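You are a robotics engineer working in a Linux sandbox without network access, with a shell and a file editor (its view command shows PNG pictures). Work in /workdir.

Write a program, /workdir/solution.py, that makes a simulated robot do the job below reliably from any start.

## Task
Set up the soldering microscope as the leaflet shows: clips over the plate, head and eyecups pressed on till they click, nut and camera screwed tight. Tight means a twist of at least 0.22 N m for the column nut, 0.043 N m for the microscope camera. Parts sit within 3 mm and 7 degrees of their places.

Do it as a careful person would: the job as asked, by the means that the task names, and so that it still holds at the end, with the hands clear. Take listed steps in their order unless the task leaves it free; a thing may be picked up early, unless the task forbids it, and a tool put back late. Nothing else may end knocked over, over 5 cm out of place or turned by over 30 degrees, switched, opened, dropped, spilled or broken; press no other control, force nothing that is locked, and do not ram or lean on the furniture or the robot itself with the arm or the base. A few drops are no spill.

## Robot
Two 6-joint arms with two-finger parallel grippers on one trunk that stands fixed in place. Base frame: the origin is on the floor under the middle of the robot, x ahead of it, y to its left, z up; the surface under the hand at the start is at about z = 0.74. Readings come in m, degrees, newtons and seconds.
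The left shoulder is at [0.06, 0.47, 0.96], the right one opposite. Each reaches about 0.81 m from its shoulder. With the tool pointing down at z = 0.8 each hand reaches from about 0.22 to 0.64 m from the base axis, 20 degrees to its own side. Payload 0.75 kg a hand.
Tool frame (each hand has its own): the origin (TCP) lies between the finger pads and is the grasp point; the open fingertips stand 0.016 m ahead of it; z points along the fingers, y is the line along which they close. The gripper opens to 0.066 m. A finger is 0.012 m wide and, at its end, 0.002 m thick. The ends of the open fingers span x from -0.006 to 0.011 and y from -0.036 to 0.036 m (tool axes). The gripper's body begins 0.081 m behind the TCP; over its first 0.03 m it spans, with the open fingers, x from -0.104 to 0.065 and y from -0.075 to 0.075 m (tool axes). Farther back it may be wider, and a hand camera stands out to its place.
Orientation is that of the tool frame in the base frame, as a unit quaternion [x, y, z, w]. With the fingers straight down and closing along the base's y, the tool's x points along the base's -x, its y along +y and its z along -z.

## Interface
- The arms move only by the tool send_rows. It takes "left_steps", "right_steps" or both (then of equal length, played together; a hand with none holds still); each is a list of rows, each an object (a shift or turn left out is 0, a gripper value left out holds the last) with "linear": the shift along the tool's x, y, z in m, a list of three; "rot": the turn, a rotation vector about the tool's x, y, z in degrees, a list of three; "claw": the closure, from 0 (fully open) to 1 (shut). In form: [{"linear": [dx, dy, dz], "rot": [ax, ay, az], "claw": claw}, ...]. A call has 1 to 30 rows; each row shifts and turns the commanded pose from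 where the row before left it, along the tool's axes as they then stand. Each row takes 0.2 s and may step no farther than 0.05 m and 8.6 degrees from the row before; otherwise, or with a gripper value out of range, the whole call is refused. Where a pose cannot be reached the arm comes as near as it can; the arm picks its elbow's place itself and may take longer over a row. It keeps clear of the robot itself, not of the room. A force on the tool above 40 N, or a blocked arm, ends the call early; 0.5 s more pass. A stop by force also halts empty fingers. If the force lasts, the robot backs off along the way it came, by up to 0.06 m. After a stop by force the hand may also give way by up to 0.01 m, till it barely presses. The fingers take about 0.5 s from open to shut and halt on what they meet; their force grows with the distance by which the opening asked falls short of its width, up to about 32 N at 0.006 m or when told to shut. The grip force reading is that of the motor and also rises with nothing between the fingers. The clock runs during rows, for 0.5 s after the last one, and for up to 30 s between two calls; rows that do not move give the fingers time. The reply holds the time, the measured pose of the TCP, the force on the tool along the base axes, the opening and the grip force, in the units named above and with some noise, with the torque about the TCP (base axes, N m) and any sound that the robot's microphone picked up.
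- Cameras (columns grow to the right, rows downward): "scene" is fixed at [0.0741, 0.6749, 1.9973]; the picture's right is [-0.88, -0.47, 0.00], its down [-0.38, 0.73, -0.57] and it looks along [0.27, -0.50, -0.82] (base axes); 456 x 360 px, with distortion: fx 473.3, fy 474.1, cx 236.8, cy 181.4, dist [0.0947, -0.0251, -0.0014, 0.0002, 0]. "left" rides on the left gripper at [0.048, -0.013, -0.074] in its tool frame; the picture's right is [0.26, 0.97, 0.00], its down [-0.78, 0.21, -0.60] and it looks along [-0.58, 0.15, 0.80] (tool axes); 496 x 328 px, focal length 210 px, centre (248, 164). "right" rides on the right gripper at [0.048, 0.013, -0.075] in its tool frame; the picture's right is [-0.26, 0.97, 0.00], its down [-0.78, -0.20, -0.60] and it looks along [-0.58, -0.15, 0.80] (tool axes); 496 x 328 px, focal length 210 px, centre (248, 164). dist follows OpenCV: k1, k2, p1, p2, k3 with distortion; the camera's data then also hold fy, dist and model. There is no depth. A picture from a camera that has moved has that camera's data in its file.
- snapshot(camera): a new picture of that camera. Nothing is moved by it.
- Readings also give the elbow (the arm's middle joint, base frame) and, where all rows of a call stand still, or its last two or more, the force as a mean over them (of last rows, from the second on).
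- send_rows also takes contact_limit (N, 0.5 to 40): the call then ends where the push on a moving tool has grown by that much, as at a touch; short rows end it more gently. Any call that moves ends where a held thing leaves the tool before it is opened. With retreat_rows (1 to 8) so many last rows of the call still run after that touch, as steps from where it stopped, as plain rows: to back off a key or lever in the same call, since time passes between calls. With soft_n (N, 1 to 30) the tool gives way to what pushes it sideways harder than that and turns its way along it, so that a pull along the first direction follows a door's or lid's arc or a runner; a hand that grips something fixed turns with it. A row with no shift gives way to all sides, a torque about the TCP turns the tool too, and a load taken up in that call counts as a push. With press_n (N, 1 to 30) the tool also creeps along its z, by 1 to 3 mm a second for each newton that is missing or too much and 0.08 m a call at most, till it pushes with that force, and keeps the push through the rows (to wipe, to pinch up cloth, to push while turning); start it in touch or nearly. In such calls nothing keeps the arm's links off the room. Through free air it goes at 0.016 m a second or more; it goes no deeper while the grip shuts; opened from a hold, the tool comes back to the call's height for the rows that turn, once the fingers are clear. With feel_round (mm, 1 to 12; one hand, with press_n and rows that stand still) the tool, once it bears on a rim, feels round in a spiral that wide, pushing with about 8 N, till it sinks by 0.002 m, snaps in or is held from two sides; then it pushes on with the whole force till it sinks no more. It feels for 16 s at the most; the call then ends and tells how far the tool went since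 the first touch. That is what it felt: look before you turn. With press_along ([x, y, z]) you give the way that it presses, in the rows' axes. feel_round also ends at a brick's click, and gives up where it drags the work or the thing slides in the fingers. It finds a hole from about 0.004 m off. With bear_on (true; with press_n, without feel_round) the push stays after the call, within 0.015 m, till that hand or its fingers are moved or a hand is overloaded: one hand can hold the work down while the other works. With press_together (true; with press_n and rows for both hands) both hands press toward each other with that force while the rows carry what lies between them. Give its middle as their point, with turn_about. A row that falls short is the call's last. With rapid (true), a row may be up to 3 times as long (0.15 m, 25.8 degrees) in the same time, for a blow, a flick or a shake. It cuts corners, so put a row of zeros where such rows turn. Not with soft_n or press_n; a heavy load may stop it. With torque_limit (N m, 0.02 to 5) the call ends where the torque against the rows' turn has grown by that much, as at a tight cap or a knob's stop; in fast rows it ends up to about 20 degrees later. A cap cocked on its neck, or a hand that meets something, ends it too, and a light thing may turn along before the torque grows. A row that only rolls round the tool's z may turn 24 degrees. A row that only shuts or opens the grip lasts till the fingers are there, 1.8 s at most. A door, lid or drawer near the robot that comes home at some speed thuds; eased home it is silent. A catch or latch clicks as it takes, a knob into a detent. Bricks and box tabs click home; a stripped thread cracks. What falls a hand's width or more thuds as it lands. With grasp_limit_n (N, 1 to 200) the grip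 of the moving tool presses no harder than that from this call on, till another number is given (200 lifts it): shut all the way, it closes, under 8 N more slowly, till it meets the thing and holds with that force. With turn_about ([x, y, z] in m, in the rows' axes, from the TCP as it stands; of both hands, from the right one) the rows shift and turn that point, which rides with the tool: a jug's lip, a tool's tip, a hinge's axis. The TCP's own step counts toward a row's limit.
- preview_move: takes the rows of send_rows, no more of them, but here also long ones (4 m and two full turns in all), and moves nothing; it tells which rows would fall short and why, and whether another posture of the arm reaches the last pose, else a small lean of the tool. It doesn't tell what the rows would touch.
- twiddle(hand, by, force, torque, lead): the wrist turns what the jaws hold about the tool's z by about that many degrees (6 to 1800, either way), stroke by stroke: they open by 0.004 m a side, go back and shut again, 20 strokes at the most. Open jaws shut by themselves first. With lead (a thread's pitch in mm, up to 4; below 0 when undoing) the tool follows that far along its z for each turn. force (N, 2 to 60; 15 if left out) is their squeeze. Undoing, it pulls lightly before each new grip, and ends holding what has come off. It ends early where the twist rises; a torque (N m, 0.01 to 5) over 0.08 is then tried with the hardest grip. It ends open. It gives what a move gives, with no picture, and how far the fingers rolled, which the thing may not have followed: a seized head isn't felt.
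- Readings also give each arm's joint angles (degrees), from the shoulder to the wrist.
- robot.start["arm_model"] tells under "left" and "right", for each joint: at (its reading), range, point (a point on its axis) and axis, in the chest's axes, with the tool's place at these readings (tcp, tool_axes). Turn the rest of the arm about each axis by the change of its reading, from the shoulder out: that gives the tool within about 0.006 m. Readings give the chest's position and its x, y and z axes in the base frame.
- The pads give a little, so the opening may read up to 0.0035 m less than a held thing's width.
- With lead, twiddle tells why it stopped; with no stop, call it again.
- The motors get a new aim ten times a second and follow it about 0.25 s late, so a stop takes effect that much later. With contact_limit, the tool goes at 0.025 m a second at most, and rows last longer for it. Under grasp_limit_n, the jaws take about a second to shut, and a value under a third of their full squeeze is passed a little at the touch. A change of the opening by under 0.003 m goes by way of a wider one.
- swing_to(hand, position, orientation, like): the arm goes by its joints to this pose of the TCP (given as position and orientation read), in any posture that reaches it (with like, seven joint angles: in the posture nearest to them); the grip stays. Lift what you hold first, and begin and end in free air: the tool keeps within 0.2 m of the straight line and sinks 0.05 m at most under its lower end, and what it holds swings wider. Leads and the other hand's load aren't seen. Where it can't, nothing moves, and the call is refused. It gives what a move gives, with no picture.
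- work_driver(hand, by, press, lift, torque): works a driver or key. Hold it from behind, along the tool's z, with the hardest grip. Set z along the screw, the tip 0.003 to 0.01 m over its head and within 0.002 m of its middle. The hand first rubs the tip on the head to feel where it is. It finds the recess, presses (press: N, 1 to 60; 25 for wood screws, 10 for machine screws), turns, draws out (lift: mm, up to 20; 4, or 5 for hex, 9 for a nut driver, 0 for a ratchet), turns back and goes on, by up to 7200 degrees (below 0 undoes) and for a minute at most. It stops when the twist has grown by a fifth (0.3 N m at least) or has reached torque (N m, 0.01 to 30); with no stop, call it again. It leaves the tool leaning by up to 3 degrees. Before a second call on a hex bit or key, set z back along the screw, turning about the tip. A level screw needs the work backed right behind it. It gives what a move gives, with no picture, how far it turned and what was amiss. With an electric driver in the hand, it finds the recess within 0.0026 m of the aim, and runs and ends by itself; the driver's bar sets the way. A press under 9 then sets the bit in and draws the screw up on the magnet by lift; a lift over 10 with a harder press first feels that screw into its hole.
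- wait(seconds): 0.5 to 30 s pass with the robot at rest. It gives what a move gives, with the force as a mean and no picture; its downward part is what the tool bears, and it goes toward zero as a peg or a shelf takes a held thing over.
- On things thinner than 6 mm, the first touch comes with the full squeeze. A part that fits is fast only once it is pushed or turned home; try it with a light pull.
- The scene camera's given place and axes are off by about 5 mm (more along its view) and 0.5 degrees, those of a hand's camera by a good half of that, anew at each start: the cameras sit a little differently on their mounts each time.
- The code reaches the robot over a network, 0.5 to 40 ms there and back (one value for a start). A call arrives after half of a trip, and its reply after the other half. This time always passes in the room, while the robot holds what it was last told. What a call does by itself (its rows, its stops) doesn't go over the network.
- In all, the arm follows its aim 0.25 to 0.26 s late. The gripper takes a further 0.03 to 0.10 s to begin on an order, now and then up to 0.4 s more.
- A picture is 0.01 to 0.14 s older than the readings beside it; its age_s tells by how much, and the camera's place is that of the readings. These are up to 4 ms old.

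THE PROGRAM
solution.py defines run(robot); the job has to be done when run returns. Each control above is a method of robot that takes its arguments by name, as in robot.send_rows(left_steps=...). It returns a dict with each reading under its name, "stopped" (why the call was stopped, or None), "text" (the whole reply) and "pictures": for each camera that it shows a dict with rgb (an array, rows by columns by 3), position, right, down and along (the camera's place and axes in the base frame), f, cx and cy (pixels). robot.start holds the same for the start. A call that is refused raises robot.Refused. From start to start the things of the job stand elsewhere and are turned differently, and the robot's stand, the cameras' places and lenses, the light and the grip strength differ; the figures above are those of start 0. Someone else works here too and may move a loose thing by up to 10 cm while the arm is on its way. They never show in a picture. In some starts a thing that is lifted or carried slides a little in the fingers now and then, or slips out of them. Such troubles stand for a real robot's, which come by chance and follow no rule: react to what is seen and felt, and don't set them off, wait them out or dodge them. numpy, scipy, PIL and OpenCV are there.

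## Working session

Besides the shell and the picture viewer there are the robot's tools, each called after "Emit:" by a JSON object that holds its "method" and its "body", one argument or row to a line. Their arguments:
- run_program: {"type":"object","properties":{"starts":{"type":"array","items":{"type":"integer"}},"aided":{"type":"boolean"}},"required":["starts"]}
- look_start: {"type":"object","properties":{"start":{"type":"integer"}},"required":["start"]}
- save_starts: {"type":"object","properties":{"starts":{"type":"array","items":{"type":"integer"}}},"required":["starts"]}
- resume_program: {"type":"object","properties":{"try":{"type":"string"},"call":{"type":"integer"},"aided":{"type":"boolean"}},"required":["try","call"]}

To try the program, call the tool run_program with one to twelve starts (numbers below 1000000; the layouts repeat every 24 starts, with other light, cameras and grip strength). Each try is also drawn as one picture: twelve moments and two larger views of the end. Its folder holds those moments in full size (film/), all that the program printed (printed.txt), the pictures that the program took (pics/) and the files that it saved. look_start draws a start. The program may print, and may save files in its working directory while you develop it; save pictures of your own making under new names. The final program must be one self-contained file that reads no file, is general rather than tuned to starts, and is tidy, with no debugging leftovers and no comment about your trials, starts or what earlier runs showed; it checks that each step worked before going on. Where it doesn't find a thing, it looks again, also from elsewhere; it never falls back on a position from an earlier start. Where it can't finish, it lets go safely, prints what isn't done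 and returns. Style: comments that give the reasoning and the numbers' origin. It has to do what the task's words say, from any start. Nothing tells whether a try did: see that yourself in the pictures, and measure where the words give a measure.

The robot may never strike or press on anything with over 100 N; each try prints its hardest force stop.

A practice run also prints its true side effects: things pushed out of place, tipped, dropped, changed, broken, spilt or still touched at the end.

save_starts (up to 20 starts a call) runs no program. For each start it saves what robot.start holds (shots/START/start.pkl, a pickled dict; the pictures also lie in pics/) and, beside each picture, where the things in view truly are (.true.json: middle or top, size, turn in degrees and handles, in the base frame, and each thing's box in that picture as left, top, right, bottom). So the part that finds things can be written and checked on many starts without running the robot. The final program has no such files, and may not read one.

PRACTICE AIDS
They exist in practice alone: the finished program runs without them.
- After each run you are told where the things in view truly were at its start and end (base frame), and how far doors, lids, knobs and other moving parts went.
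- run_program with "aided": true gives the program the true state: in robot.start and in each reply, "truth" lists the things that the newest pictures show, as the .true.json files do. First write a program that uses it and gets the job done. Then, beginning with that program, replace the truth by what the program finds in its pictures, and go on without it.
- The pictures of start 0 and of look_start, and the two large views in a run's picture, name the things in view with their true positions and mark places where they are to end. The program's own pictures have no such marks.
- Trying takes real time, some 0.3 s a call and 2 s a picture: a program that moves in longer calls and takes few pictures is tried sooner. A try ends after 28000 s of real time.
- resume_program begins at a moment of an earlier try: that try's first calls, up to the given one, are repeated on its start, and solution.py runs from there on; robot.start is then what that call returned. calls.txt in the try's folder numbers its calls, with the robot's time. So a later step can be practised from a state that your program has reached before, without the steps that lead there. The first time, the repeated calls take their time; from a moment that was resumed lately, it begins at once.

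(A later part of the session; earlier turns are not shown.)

Emit:
{"method": "resume_program", "body": {
  "try": "020_start21",
  "call": 366,
  "aided": true
}}

```text
start 21: the program ran to its end; ended at 659 s after 7 calls; force stops 0; side effects: none; picture: runs/021_start21/film.png
truly, at the start (base frame, m): stage plate middle [0.271, 0.173, 0.753], turned -123.0 degrees; stage clip middle [0.38, 0.428, 0.745], turned 129.0 degrees; stage clip middle [0.341, 0.346, 0.753], turned -174.0 degrees; long spacer middle [0.441, 0.306, 0.785], turned 88.0 degrees; focus arm middle [0.444, 0.236, 0.773], turned -90.0 degrees; red collar middle [0.362, 0.12, 0.754], turned 84.0 degrees; ring light middle [0.501, 0.404, 0.759], turned 5.0 degrees; zoom body middle [0.579, -0.038, 0.785], turned 63.0 degrees; eyepiece middle [0.394, -0.205, 0.773], turned 71.0 degrees; eyepiece middle [0.317, -0.453, 0.765], turned -30.0 degrees; camera adapter middle [0.312, -0.267, 0.776], turned -132.0 degrees; column nut middle [0.492, 0.336, 0.756], turned -90.0 degrees; microscope head middle [0.394, -0.4, 0.781], turned 94.0 degrees; eyecup middle [0.589, 0.046, 0.748], turned -127.0 degrees; eyecup middle [0.497, -0.384, 0.754], turned -78.0 degrees; microscope camera middle [0.607, -0.118, 0.761], turned -96.0 degrees
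truly, at the end (base frame, m): stage plate middle [0.352, 0.001, 0.773], turned -148.0 degrees; stage clip middle [0.38, 0.428, 0.745], turned 129.0 degrees; long spacer middle [0.458, 0.002, 0.819], turned 90.0 degrees; focus arm middle [0.4, 0.001, 0.881], turned -90.0 degrees; red collar middle [0.458, 0.002, 0.913], turned 89.0 degrees; ring light middle [0.501, 0.404, 0.758], turned 5.0 degrees; zoom body middle [0.579, -0.038, 0.785], turned 63.0 degrees; eyepiece middle [0.394, -0.205, 0.773], turned 71.0 degrees; eyepiece middle [0.317, -0.453, 0.765], turned -30.0 degrees; camera adapter middle [0.312, -0.267, 0.776], turned -132.0 degrees; column nut middle [0.458, 0.002, 0.928], turned -178.0 degrees; microscope head middle [0.394, -0.401, 0.781], turned 94.0 degrees; eyecup middle [0.589, 0.046, 0.748], turned -127.0 degrees; eyecup middle [0.497, -0.384, 0.754], turned -78.0 degrees; microscope camera middle [0.607, -0.118, 0.761], turned -96.0 degrees; microscope stand middle [0.393, 0.001, 0.84], turned -90.0 degrees
[366] left 30 295 175
[373]     ~~~~~~~~~^^^^^^^^^^^^^^^^^^^^^^^^^^^^^^^^^^^^^^^
  File "solution.py", line 992, in read
    T = pose(Rotation.from_quat(reply[self.side + "_orientation"]).as_matrix(), reply[self.side + "_position"])
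                                ~~~~~^^^^^^^^^^^^^^^^^^^^^^^^^^^^
KeyError: 'left_orientation'
```

```bash
cd /workdir && ls && wc -l src/*.py && cat src/a_geom.py src/b_kin.py
```

```text
__pycache__
an.py
ba0.py
ba1.py
ba2.py
ba_state0.pkl
ba_state1.pkl
ba_state2.pkl
ba_state3.pkl
build.sh
cams.pkl
chk_kin.py
crop.py
crops.py
dbg.py
dbg_common.py
dims.json
e1.py
e2.py
e3.py
e4.py
e5.py
e6.py
ed.py
geo.py
go.sh
lib.py
lib0.py
lib1.py
loadsv.py
old
pics
plot.py
rect.py
res.sh
runs
shapes_t.py
shots
solution.py
src
start0
sv
t1.py
t10.py
t11.py
t12.py
t13.py
t14.py
t15.py
t16.py
t17.py
t18.py
t2.py
t3.py
t4.py
t5.py
t6.py
t7.py
t8.py
t9.py
tr.py
v
view.py
views.py
x1.py
x2.py
x3.py
x4.py
   110 src/a_geom.py
    87 src/b_kin.py
   156 src/c_mesh.py
    82 src/d_shapes.py
   100 src/da_kit.py
   274 src/e_vision.py
    68 src/f_scene.py
   313 src/g_arm.py
   147 src/h_survey.py
   242 src/i_find.py
   137 src/j_plan.py
   197 src/k_skills.py
    32 src/l_screw.py
    35 src/m_job.py
  1980 total
import functools
import itertools
import time

import cv2
import numpy as np
from scipy.ndimage import map_coordinates
from scipy.sparse.csgraph import dijkstra
from scipy.spatial.transform import Rotation

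MM = 0.001
DEG = np.pi / 180
EX, EY, EZ = np.eye(3)


# ---------------------------------------------------------------- rigid motions

def unit(v):
    v = np.asarray(v, float)
    return v / (np.linalg.norm(v, axis=-1, keepdims=True) + 1e-12)


def rot(vec):
    """Rotation matrix of a rotation vector in radians."""
    return cv2.Rodrigues(np.asarray(vec, float).reshape(3, 1))[0]


def rotvec(R):
    return Rotation.from_matrix(R).as_rotvec()


def pose(R=None, p=(0, 0, 0)):
    T = np.eye(4)
    if R is not None:
        T[:3, :3] = R
    T[:3, 3] = p
    return T


def shift(x=0.0, y=0.0, z=0.0):
    return pose(None, (x, y, z))


def turn(axis, degrees):
    return pose(rot(np.asarray(axis, float) * degrees * DEG))


def inv(T):
    return pose(T[:3, :3].T, -T[:3, :3].T @ T[:3, 3])


def apply(T, points):
    return np.asarray(points) @ T[:3, :3].T + T[:3, 3]


def moved(T, by):
    """T carried along a vector of the outer frame."""
    return pose(T[:3, :3], T[:3, 3] + by)


def twist(T, step):
    """T shifted by step[:3] and turned about its own origin by step[3:], both in outer axes."""
    return pose(rot(step[3:]) @ T[:3, :3], T[:3, 3] + step[:3])


def difference(A, B):
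    """The step for which twist(B, step) is A."""
    return np.r_[A[:3, 3] - B[:3, 3], rotvec(A[:3, :3] @ B[:3, :3].T)]


def angle_between(a, b):
    return np.degrees(np.arccos(np.clip(np.dot(unit(a), unit(b)), -1, 1)))


def wrap(degrees, period=360.0):
    return (degrees + period / 2) % period - period / 2


def align(a, b):
    """The least rotation that takes direction a to direction b."""
    a, b = unit(a), unit(b)
    axis = np.cross(a, b)
    if np.linalg.norm(axis) < 1e-9:
        axis = np.cross(a, EX if abs(a[0]) < 0.9 else EY)
    return rot(unit(axis) * np.arccos(np.clip(a @ b, -1, 1)))


def heading(v):
    return np.degrees(np.arctan2(v[1], v[0]))



def poses(R, p):
    """Many poses from rotations (..., 3, 3) and places (..., 3)."""
    T = np.zeros(np.broadcast_shapes(np.shape(R)[:-2], np.shape(p)[:-1]) + (4, 4))
    T[..., :3, :3], T[..., :3, 3], T[..., 3, 3] = R, p, 1
    return T


def turns(axis, degrees):
    return poses(Rotation.from_rotvec(np.outer(degrees, axis), degrees=True).as_matrix(), np.zeros(3))


def carry(T, points):
    """Points (p, 3) under each of many poses (n, 4, 4): (n, p, 3)."""
    return points @ T[:, :3, :3].transpose(0, 2, 1) + T[:, None, :3, 3]


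def grid(*lines):
    return np.array(list(itertools.product(*lines)), float)

# ---------------------------------------------------------------- the arms' geometry

class Chain:
    """One arm as six turning joints. Angles are radians about +z, +y, +y, +z, +y, +z of the
    arm stretched upward, in which posture the tool's axes are those of the base."""

    AXES = np.array([EZ, EY, EY, EZ, EY, EZ])
    MOVING = [0, 1, 3, 4, 5, 6]                 # the readings' third joint is a dummy

    def __init__(self, model, chest):
        points = np.array(model["point"], float)[self.MOVING]
        axes = unit(np.array(model["axis"], float)[self.MOVING])
        at = np.array(model["at"], float)[self.MOVING] * DEG
        undo, self.points, self.signs = np.eye(4), np.zeros((6, 3)), np.zeros(6)
        for j in range(6):
            self.points[j] = apply(undo, points[j]) + chest
            self.signs[j] = np.sign(undo[:3, :3] @ axes[j] @ self.AXES[j])
            R = rot(-axes[j] * at[j])
            undo = undo @ pose(R, points[j] - R @ points[j])
        self.tcp = apply(undo, model["tcp"]) + chest
        self.shoulder = self.points[1].copy()
        self.points[:, 1] = self.tcp[1] = self.shoulder[1]
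        self.points[3:, 0] = self.tcp[0] = self.points[2, 0]
        self.limits = np.sort(np.array(model["range"], float)[self.MOVING] * DEG * self.signs[:, None])
        upper = self.points[2] - self.shoulder
        self.upper, self.crank = np.linalg.norm(upper), np.arctan2(upper[0], upper[2])
        self.fore = self.points[4, 2] - self.points[2, 2]
        self.hand = self.tcp[2] - self.points[4, 2]

    def frames(self, q):
        """For angles (..., 6): the tool's pose, and each joint's point and axis."""
        R, p = np.eye(3), np.zeros(3)
        points, axes = np.zeros(q.shape + (3,)), np.zeros(q.shape + (3,))
        for j, axis in enumerate(self.AXES):
            points[..., j, :], axes[..., j, :] = R @ self.points[j] + p, R @ axis
            K, angle = np.cross(np.eye(3), axis), q[..., j, None, None]
            R = R @ (np.eye(3) + np.sin(angle) * K + (1 - np.cos(angle)) * (K @ K))
            p = points[..., j, :] - R @ self.points[j]
        return poses(R, R @ self.tcp + p), points, axes

    def forward(self, q):
        return self.frames(q)[0]

    def jacobian(self, q, point=None):
        """Shift of a point that rides with the tool (else the TCP), and the tool's turn, per radian of each joint."""
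        T, points, axes = self.frames(q)
        point = T[..., :3, 3] if point is None else point
        return np.concatenate([np.cross(axes, point[..., None, :] - points), axes], -1).swapaxes(-1, -2)

    def weight(self, q):
        """Gravity's torque on each joint, for link masses (kg) typical of an arm of this size."""
        T, points, axes = self.frames(q)
        shoulder, elbow, wrist = (points[..., j, :] for j in (1, 2, 4))
        links = [(0.8, (shoulder + elbow) / 2, 1), (0.75, elbow + 0.6 * (wrist - elbow), 3),
                 (0.8, (T @ [-0.02, 0, -0.125, 1])[..., :3], 5)]
        return sum((np.cross(centre[..., None, :] - points, -9.81 * mass * EZ) * axes).sum(-1) * (np.arange(6) <= last)
                   for mass, centre, last in links)

    def solve_all(self, T):
        """Elbow-up angles for poses (..., 4, 4), for both wrist postures: (..., 2, 6), NaN out of reach."""
        w = T[..., :3, 3] - self.hand * T[..., :3, 2] - self.shoulder
        waist, out, far = np.arctan2(w[..., 1], w[..., 0]), np.hypot(w[..., 0], w[..., 1]), np.linalg.norm(w, axis=-1)
        with np.errstate(invalid="ignore"):
            bend = np.arccos((far ** 2 - self.upper ** 2 - self.fore ** 2) / (2 * self.upper * self.fore))
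        lift = np.arctan2(out, w[..., 2]) - np.arctan2(self.fore * np.sin(bend), self.upper + self.fore * np.cos(bend))
        c, s, cp, sp = np.cos(waist), np.sin(waist), np.cos(lift + bend), np.sin(lift + bend)
        fore = np.stack([np.stack([c * cp, s * cp, -sp], -1), np.stack([-s, c, 0 * c], -1),
                         np.stack([c * sp, s * sp, cp], -1)], -2)
        M = fore @ T[..., :3, :3]
        pitch = np.arccos(np.clip(M[..., 2, 2], -1, 1))
        return np.stack([np.stack([waist, lift - self.crank, bend + self.crank,
                                   np.arctan2(k * M[..., 1, 2], k * M[..., 0, 2]), k * pitch,
                                   np.arctan2(k * M[..., 2, 1], -k * M[..., 2, 0])], -1) for k in (1, -1)], -2)

    def solve(self, T, near):
        """The angles for one pose that lie nearest to the given ones, or None."""
        both = self.solve_all(T)
        if np.isnan(both).any():
            return None
        return both[np.abs(both - near).sum(1).argmin()]

    def room(self, q):
        """Degrees left to the nearest joint stop; a stretched elbow counts as one."""
        gap = np.minimum(q - self.limits[:, 0], self.limits[:, 1] - q).min(-1)
        return np.nan_to_num(np.degrees(np.minimum(gap, q[..., 2] - self.crank - 8 * DEG)), nan=-99)
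```

```bash
cd /workdir && cat src/da_kit.py src/g_arm.py
```

```text
# ---------------------------------------------------------------- the leaflet's steps

def about(height, axis, degrees):
    return at(z=height) @ turn(axis, degrees) @ at(z=-height)


ANY_SIDE, SQUARE = range(0, 360, 15), (0, 90, 180, 270)
PAD_MIDDLE, FINGERTIP = 3, 16.2                 # the pads' middle along the tool's x and their end along its z, mm
LEANS = np.r_[-165:-60:15, -60:61:10, 75:181:15, -45, 45]


class Part(Thing):
    """A loose part and how it is mounted. Lengths are given in mm.

    key:     the colour by which it is looked for
    seat:    the thing that takes it, and its pose there
    entry:   how far above that pose it first meets its seat
    width:   what the fingers close on
    grips:   points (x, z) to pinch it at, each with the fingertips' reach past that point; the best first
    sides:   the directions in which the fingers can lean
    spins:   turns about its axis that change nothing; `flip`: a turn over that changes nothing
    twins:   poses that a picture may confuse with the true one
    finish:  "click", or the twist in N m that makes it tight
    """

    def __init__(self, name, shape, key, seat, entry, width, grips, sides=(0,), spins=(0,), flip=None, twins=(), finish=None):
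        super().__init__(shape, np.eye(4), name)
        self.key, (self.parent, self.on_parent), self.entry, self.width = key, seat, entry * MM, width * MM
        self.spins, self.flip, self.twins, self.finish = turns(EZ, spins), flip, np.array(twins), finish
        self.round = len(spins) > 4
        self.mounted = self.settled = False
        self.skin = shape.surface(80)[0]
        self.grasps = self.admitted([Grasp(rank, grip, side, lean)
                                     for rank, grip in enumerate(grips) for side in sides for lean in LEANS])

    @property
    def seat(self):
        return self.parent.T @ self.on_parent

    def admitted(self, grasps):
        """Those grasps in which the fingers, shut or open, meet the part with their pads alone."""
        skin = self.shape.surface(500)[0]
        x, y, z = np.moveaxis(carry(np.linalg.inv([grasp.T for grasp in grasps]), skin) / MM, -1, 0)
        left, right, inner, outer = (np.interp(z, FINGER_SECTIONS[:, 0], column) for column in FINGER_SECTIONS.T[1:])
        beyond = np.abs(y) - self.width / MM / 2
        swept = (z < FINGERTIP + 1) & (x > left - 0.5) & (x < right + 0.5) & (beyond > inner + 0.6) & (beyond < outer + 8)
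        return [grasp for grasp, bad in zip(grasps, swept.any(1) | (z < -70).any(1)) if not bad]


class Grasp:
    """The tool's pose in a part's axes. The fingers close across the part's axis and lean from it."""

    def __init__(self, rank, grip, side, lean):
        x, z, reach = grip
        self.lean, self.pinch = lean, np.array([x, 0, z]) * MM
        self.T = at(x, 0, z) @ turn(EZ, side) @ turn(EY, 180 - lean) @ at(-PAD_MIDDLE, 0, reach - FINGERTIP)
        self.cost = 0.7 * rank + min(abs(lean) / 25, 2 + abs(lean) / 90)


def kit(stand):
    """The parts in the leaflet's order."""
    def column(height):
        return stand, at(65, 0, height)

    def clip(y):
        leaf = turn(EZ, heading((-25, -y)))     # from its hole toward the plate's middle
        return Part("stage clip", CLIP, STEEL, (stand, at(-15, y, 10.4) @ leaf), 9.4, 13, [(0, 27, 2.5)], ANY_SIDE,
                    twins=[about(19.8, EX, 180)])

    def eyepiece(mouth):
        return Part("eyepiece", EYEPIECE, BLACK, (head, mouth @ at(z=-21)), 21, 29.8, [(0, 33, 6), (0, 35, 4)],
                    spins=ANY_SIDE, twins=[about(32, EX, 180)])

    def cup(under):
        return Part("eyecup", CUP, GREEN, (under, at(z=42.9)), 7.1, 35.4, [(0, 9, 4), (0, 10.5, 3)],
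                    spins=ANY_SIDE, twins=[about(7.8, EX, 180)], finish="click")

    plate = Part("stage plate", PLATE, BLUE, (stand, at(-40, 0, 19.8)), 2.4, 60, [(0, 7, 2.5), (0, 7.5, 1.5)],
                 spins=ANY_SIDE, flip=about(5, EX, 180))
    spacer = Part("long spacer", SPACER, BLACK, column(33.3), 136.7, 34, [(0, 62, 8), (0, 50, 8), (0, 37, 8)],
                  spins=SQUARE, flip=about(37.5, EX, 180))
    arm = Part("focus arm", ARM, BLACK, column(108.3), 61.7, 44.6, [(-10, 40, 8), (-5, 38, 8), (0, 30, 8)], (0, 180))
    collar = Part("red collar", COLLAR, RED, column(158.3), 11.7, 34.2, [(0, 7, 3), (0, 8.5, 2)],
                  spins=SQUARE, flip=about(6.1, EX, 180))
    nut = Part("column nut", NUT, BLACK, column(170.5), 14, 37.4, [(0, 10.5, 3.5), (0, 12, 2.5)],
               spins=ANY_SIDE, flip=about(8.35, EX, 180), finish=0.22)
    light = Part("ring light", LIGHT, YELLOW, (arm, at(-105, 0, -6.6)), 20, 58.8, [(0, 25, 2.5), (0, 26, 1.5)], spins=ANY_SIDE)
    zoom = Part("zoom body", ZOOM, BLACK, (arm, at(-105, 0, -12)), 34.2, 57, [(0, 66, 8), (0, 57, 6)], ANY_SIDE,
                twins=turns(EZ, range(6, 360, 6)))
    head = Part("microscope head", HEAD, BLACK, (zoom, at(z=80.4)), 9.2, 29.6, [(11, 50, 8), (11, 53, 5)], ANY_SIDE,
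                finish="click")
    eyepieces = [eyepiece(mouth) for mouth in EYE_TUBES]
    adapter = Part("camera adapter", ADAPTER, NAVY, (head, at(11, 0, 37.4)), 21, 29.8, [(0, 38, 8), (0, 41, 4)],
                   spins=ANY_SIDE, twins=[about(35.7, EX, 180)])
    camera = Part("microscope camera", CAMERA, RED, (adapter, at(z=50.4)), 5.9, 39.2, [(0, 27, 8)], spins=SQUARE,
                  twins=[about(25.3, *way) for way in ((EX, 90), (EX, -90), (EY, 90), (EY, -90), (EX, 180))], finish=0.043)
    return [plate, clip(50), clip(-50), spacer, arm, collar, nut, light, zoom, head,
            *eyepieces, *map(cup, eyepieces), adapter, camera]


# ---------------------------------------------------------------- knowing where a hand truly is

class Calibration:
    """What lies between the motors' readings and the true poses of tool and camera: the place of
    the arm's foot, an offset in each joint and the camera's seat on the gripper."""

    def __init__(self, chain, mount):
        self.chain, self.given = chain, mount
        self.samples = []
        # The stated errors of joints (some degrees) and mount (some mm); the foot's allowance
        # also takes up the scene camera's error in placing the board.
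        self.prior = np.zeros((18, 18))
        self.prior[:6, :6] = information(np.eye(4), 12, 0.8)
        self.prior[6:12, 6:12] = np.eye(6) / (2 * DEG) ** 2
        self.prior[12:, 12:] = information(mount, (3, 3, 6), 0.3)
        self.spread = np.linalg.inv(self.prior)
        self.set(np.zeros(18))

    def set(self, values):
        foot = pose(None, self.chain.shoulder)
        self.values, self.offsets = values, values[6:12]
        self.base, self.mount = twist(foot, values[:6]) @ inv(foot), twist(self.given, values[12:])

    def tool(self, q):
        return self.base @ self.chain.forward(q + self.offsets)

    def slopes(self, q):
        """How the camera's pose changes with each of the 18 values."""
        T = self.tool(q)
        eye, J = (T @ self.mount)[:3, 3], np.zeros((6, 18))
        J[:, :6] = np.eye(6)
        J[:3, 3:6] = np.cross(eye - self.chain.shoulder, np.eye(3))
        J[:, 6:12] = np.kron(np.eye(2), self.base[:3, :3]) @ self.chain.jacobian(q + self.offsets, apply(inv(self.base), eye))
        J[:, 12:] = np.kron(np.eye(2), T[:3, :3])
        return J

    def doubt(self, q):
        """Covariance of the camera's pose as the readings give it."""
        J = self.slopes(q)
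        return J @ self.spread @ J.T + UNMODELLED

    def learn(self, views):
        """Takes in views whose cameras were fitted to the scene. Those that disagree with the rest count little."""
        self.samples = [v for v in self.samples if v not in views] + list(views)
        for _ in range(4):
            held, pull = self.prior.copy(), -self.prior @ self.values
            for view in self.samples:
                J, miss = self.slopes(view.q), difference(view.T, self.tool(view.q) @ self.mount)
                weight = np.linalg.inv(view.covariance + UNMODELLED)
                if len(self.samples) > 3:
                    weight /= 1 + miss @ weight @ miss / 20
                held, pull = held + J.T @ weight @ J, pull + J.T @ weight @ miss
            self.spread = np.linalg.inv(held)
            self.set(self.values + self.spread @ pull)


UNMODELLED = np.diag([0.4 * MM] * 3 + [0.1 * DEG] * 3) ** 2      # the scatter that the 18 values leave


# ---------------------------------------------------------------- moving a soft arm

class Slack:
    """A joint comes to rest short of its command: by its sag under the arm's weight, and by friction
    against the way it last went. A Kalman filter for each joint follows sag, friction and a rest,
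    beginning with the values that slow sweeps of the joints give."""

    SCATTER = np.array([0.1, 0.13, 0.18, 0.14, 0.19, 0.18]) * DEG       # what no model foretells of one move

    def __init__(self):
        self.state = np.array([[0, 0.157, 0.157, 0, 0, 0], [0.17, 0.78, 0.3, 0.2, 0.2, 0.18], [0] * 6]).T * DEG
        self.spread = np.array([np.diag([0.01, 0.04 + 0.1 * half / DEG, 0.05]) ** 2 * DEG ** 2 for half in self.state[:, 1]])

    def terms(self, weight, way):
        loaded = np.where(np.arange(6) == 1, 0.55 + 0.07 * np.abs(weight), 1)       # the shoulder rubs more under load
        return np.stack([weight, -way * loaded, np.ones_like(way)], -1)

    def lag(self, weight, way):
        return (self.terms(weight, way) * self.state).sum(-1)

    def forget(self, amount):
        """In another posture, or with another load, the rest is another."""
        self.state[:, 2] *= 1 - amount / 2
        self.spread += np.diag([0, 0.015, 0.06]) ** 2 * DEG ** 2 * amount

    def learn(self, weight, way, lag):
        h = self.terms(weight, way)
        pull = np.einsum("jab,jb->ja", self.spread, h)
        gain = pull / ((pull * h).sum(1) + self.SCATTER ** 2)[:, None] * np.abs(way)[:, None]
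        self.state += gain * np.clip(lag - self.lag(weight, way), -0.5 * DEG, 0.5 * DEG)[:, None]
        self.spread -= gain[:, :, None] * pull[:, None, :]


class Arm:
    WIDEST = 66 * MM
    STIFFNESS = np.array([43, 265, 227, 10, 37, 10.0])      # N m per radian of each joint's servo

    def __init__(self, robot, side, scene):
        self.robot, self.side, self.scene = robot, side, scene
        self.chain = Chain(robot.start["arm_model"][side], scene.trunk.T[:3, 3])
        self.held = self.hold = self.pinch = None       # a part, its pose in the tool's axes and its point between the pads
        self.read(robot.start)
        self.cal = Calibration(self.chain, inv(self.chain.forward(self.q)) @ View(robot.start["pictures"][side]).T)
        self.slack = Slack()
        self.command, self.anchored = None, False       # joint angles last asked for: guessed (None) or known
        self.local = np.eye(4)                  # what the latest picture adds to the calibration
        outward = np.sign(self.chain.shoulder[1])
        self.parking = np.array([25 * outward, -25, 100, 0, 90, 0]) * DEG

    # -------- readings

    def read(self, reply):
        self.reply = reply
        T = pose(Rotation.from_quat(reply[self.side + "_orientation"]).as_matrix(), reply[self.side + "_position"])
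        coarse = np.array(reply[self.side + "_joint angles"])[Chain.MOVING] * DEG * self.chain.signs
        # The pose is read more finely than the joints, and agrees with them except near a singular posture.
        fine = self.chain.solve(T, coarse)
        self.q = fine if fine is not None and np.abs(fine - coarse).max() < 1.5 * DEG else coarse
        self.opening = reply[self.side + "_gripper_width"]
        if self.held is not None:
            self.held.T = self.tool() @ self.hold

    def tool(self, q=None):
        return self.local @ self.cal.tool(self.q if q is None else q)

    def angles(self, T):
        """Joint readings at which the tool is truly at these poses, the wrist bent the usual way."""
        return self.chain.solve_all(inv(self.local @ self.cal.base) @ T)[..., 0, :] - self.cal.offsets

    def room(self, q):
        """Degrees left to a joint's stop or to a straight wrist, at which its rolls would race."""
        return np.minimum(self.chain.room(q), np.nan_to_num(np.degrees(q[..., 4]) - 8, nan=-99))

    def look(self):
        self.read(self.robot.snapshot(camera=self.side))
        view = View(self.reply["pictures"][self.side])
        view.arm, view.q = self, self.q.copy()
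        view.near = [Thing(finger_shape(self.opening), inv(self.cal.mount), "fingers")]
        self.expect(view)
        return view

    def expect(self, view):
        """Puts a view's camera where the readings have it."""
        view.T = self.cal.tool(view.q) @ self.cal.mount
        view.prior, view.info = view.T.copy(), np.linalg.inv(self.cal.doubt(view.q))

    # -------- commands

    def call(self, method, **arguments):
        reply = method(**arguments)
        self.read(reply)
        if reply["stopped"]:
            self.command, self.anchored = self.q, False         # a stop sets the command to the measured pose
            raise Trouble(f"the {self.side} arm was stopped: {reply['stopped']}")

    def resting(self):
        """The command under which the arm stays as it is and exerts nothing."""
        return self.q - self.slack.lag(self.chain.weight(self.q), np.zeros(6))

    def anchor(self):
        """Rows are steps from the last command; this makes that command known. For free air only."""
        command = self.resting()
        T = self.chain.forward(command)
        self.call(self.robot.swing_to, hand=self.side, position=T[:3, 3].tolist(),
                  orientation=Rotation.from_matrix(T[:3, :3]).as_quat().tolist())
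        self.command, self.anchored = command, True

    def rows_to(self, commands):
        """The rows that take the command through these joint angles."""
        last, rows = self.resting() if self.command is None else self.command, []
        for command in commands:
            whole = difference(self.chain.forward(command), self.chain.forward(last))
            pieces = int(max(np.linalg.norm(whole[:3]) / 0.046, np.linalg.norm(whole[3:]) / (8.2 * DEG))) + 1
            along = self.chain.forward(np.linspace(last, command, pieces + 1))
            steps = [inv(a) @ b for a, b in zip(along, along[1:])]
            rows += [{"linear": D[:3, 3].tolist(), "rot": (rotvec(D[:3, :3]) / DEG).tolist()} for D in steps]
            last = command
        self.command = last
        return rows

    def send(self, rows, **limits):
        for first in range(0, len(rows), 30):
            self.call(self.robot.send_rows, **{self.side + "_steps": rows[first:first + 30]}, **limits)

    def play(self, path, push=None, free=True, **limits):
        """Leads the joints along a path of readings, one a row. `push` is a torque (N m, per row and
        joint) that they are to exert on top. A joint with less far to go than its scatter is left in
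        the middle of its friction, where it stays put."""
        path = np.atleast_2d(path)
        ways, way, reached = [], np.zeros(6), self.q
        for q in path:
            going = np.abs(q - reached) > 0.6 * Slack.SCATTER
            way, reached = np.where(going, np.sign(q - reached), way), np.where(going, q, reached)
            ways.append(way)
        commands = path - self.slack.lag(self.chain.weight(path), np.array(ways))
        if push is not None:
            commands = commands + push / self.STIFFNESS
        self.send(self.rows_to(commands), **limits)
        if free:
            self.slack.learn(self.chain.weight(self.q), way, self.q - self.command)

    def straight(self, T, step):
        """The joints' path for a straight move of the tool, `step` m a row."""
        here = self.tool()
        whole = difference(T, here)
        count = int(max(np.linalg.norm(whole[:3]), 0.2 * np.linalg.norm(whole[3:])) / step) + 1
        path = self.angles(np.array([twist(here, whole * k / count) for k in range(1, count + 1)]))
        if np.isnan(path).any() or np.abs(np.diff(np.vstack([self.q, path]), axis=0)).max() > 40 * DEG:
            raise NoWay(f"the {self.side} arm does not reach that far")
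        return path

    def line(self, T, step=15 * MM, free=True):
        self.play(self.straight(T, step), free=free)

    def grip(self, opening, newtons=200):
        """Sets the fingers; the joints are eased first, or the jolt would set them sliding."""
        claw = float(np.clip(1 - opening / self.WIDEST, 0, 1))
        self.send(self.rows_to([self.resting()]) + [{"claw": claw}], grasp_limit_n=newtons)

    # -------- keeping clear

    def gaps(self, q, opening, cargo=None, skip=(), tips=0.0):
        """For postures (n, 6): how near the hand, the forearm and points that ride with the tool come to anything.
        The fingertips, whose place is known best, may be granted more, most of all at the ground, which they may touch."""
        T, joints, _ = self.chain.frames(q + self.cal.offsets)
        balls = hand_balls(round(opening, 3))
        if cargo is not None:
            balls = np.vstack([balls, np.c_[cargo, np.zeros(len(cargo))]])
        links = np.concatenate([np.linspace(joints[:, 2], joints[:, 4], 8, axis=1),
                                np.linspace(joints[:, 1], joints[:, 2], 6, axis=1)[:, 3:5]], 1)
        points = np.concatenate([carry(T, balls[:, :3]), links], 1)
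        granted = np.r_[tips * (balls[:, 2] > 0), np.zeros(links.shape[1])]
        radii = np.r_[balls[:, 3], [32 * MM] * links.shape[1]] - granted
        return self.scene.clearance(apply(self.local @ self.cal.base, points), radii, skip, 2 * granted)

    def route(self, goal):
        """A path of readings to the goal: the shortest way over raised postures that keeps clear."""
        cargo = None if self.held is None else apply(self.hold, self.held.skin)

        def gaps(q):
            return self.gaps(q, self.opening, cargo, [self.held])

        def extent(a, b):
            return np.abs(b - a) @ [0.5, 0.45, 0.35, 0.12, 0.2, 0.08]       # how far the hand's parts go, at most

        nodes = [self.q, goal]
        for q in (self.q, goal):
            T = self.tool(q)
            inward = unit((self.chain.shoulder - T[:3, 3]) * [1, 1, 0])
            nodes += [self.angles(moved(T, up * EZ + back * inward))
                      for up, back in ((.04, 0), (.1, 0), (.2, 0), (.05, .05), (.12, .1), (.25, .15))]
            nodes += [np.r_[q[0], self.parking[1:3], q[3:]], np.r_[q[0], self.parking[1:]]]
        nodes = np.array(nodes[:2] + [q for q in nodes[2:] if self.room(q) > 3])
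        own = gaps(nodes)
        length = np.array([[extent(a, b) + 0.03 for b in nodes] for a in nodes])
        legs = {}
        while True:
            total, before = dijkstra(length, indices=0, return_predecessors=True)
            if not np.isfinite(total[1]):
                raise NoWay(f"the {self.side} arm finds no free way")
            stops = [1]
            while stops[0] != 0:
                stops.insert(0, before[stops[0]])
            for a, b in zip(stops, stops[1:]):
                if (a, b) not in legs:
                    u = np.linspace(0, 1, int(length[a, b] / 0.015) + 2)
                    q = nodes[a] + u[:, None] * (nodes[b] - nodes[a])
                    # 16 mm cover the lag in motion; next to a tight start or goal less has to do.
                    need = np.full(len(u), 16 * MM)
                    for end, far in ((a, u), (b, 1 - u)):
                        if end < 2:
                            need = np.minimum(need, own[end] - 2 * MM + 0.1 * far * length[a, b])
                    legs[a, b] = q, gaps(q)
                    if (legs[a, b][1] < need).any():
                        length[a, b] = np.inf
                        break
            else:
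                return np.vstack([self.paced(*legs[leg]) for leg in zip(stops, stops[1:])])

    def paced(self, q, gaps):
        """Rows along a leg: full speed in the open, slower near things and at both ends."""
        T = self.chain.forward(q)
        steps = np.array([difference(b, a) for a, b in zip(T, T[1:])])
        cost = np.maximum(np.linalg.norm(steps[:, :3], axis=1) / 0.04, np.linalg.norm(steps[:, 3:], axis=1) / (7.5 * DEG))
        cost = np.maximum(cost, np.abs(np.diff(q, axis=0)).max(1) / (12 * DEG))
        cost = np.r_[0, np.cumsum(cost * np.clip(28 * MM / np.maximum(gaps[1:], MM), 1, 2.5) + 1e-9)]
        count = int(cost[-1]) + 2
        sizes = np.minimum(1, 0.5 + np.minimum(np.arange(count), np.arange(count)[::-1]))
        marks = np.cumsum(sizes) / sizes.sum() * cost[-1]
        return np.stack([np.interp(marks, cost, column) for column in q.T], 1)

    def travel(self, goal):
        """Goes through free air to a posture, or to the posture for a pose."""
        self.local = np.eye(4)
        goal = self.angles(goal) if goal.ndim == 2 else goal
        if self.room(goal) < 0:
            raise NoWay(f"the {self.side} arm does not reach that far")
        if not self.anchored:
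            self.anchor()
        self.slack.forget(min(1.0, np.abs(goal - self.q).max() / (20 * DEG)))
        self.play(self.route(goal), free=False)
        if np.abs(self.q - goal).max() > 4 * DEG:
            self.command, self.anchored = None, False
            raise Trouble(f"the {self.side} arm fell short")

    @property
    def parked(self):
        return np.abs(self.q - self.parking).max() < 4 * DEG

    def park(self):
        if not self.parked:
            self.travel(self.parking)
```

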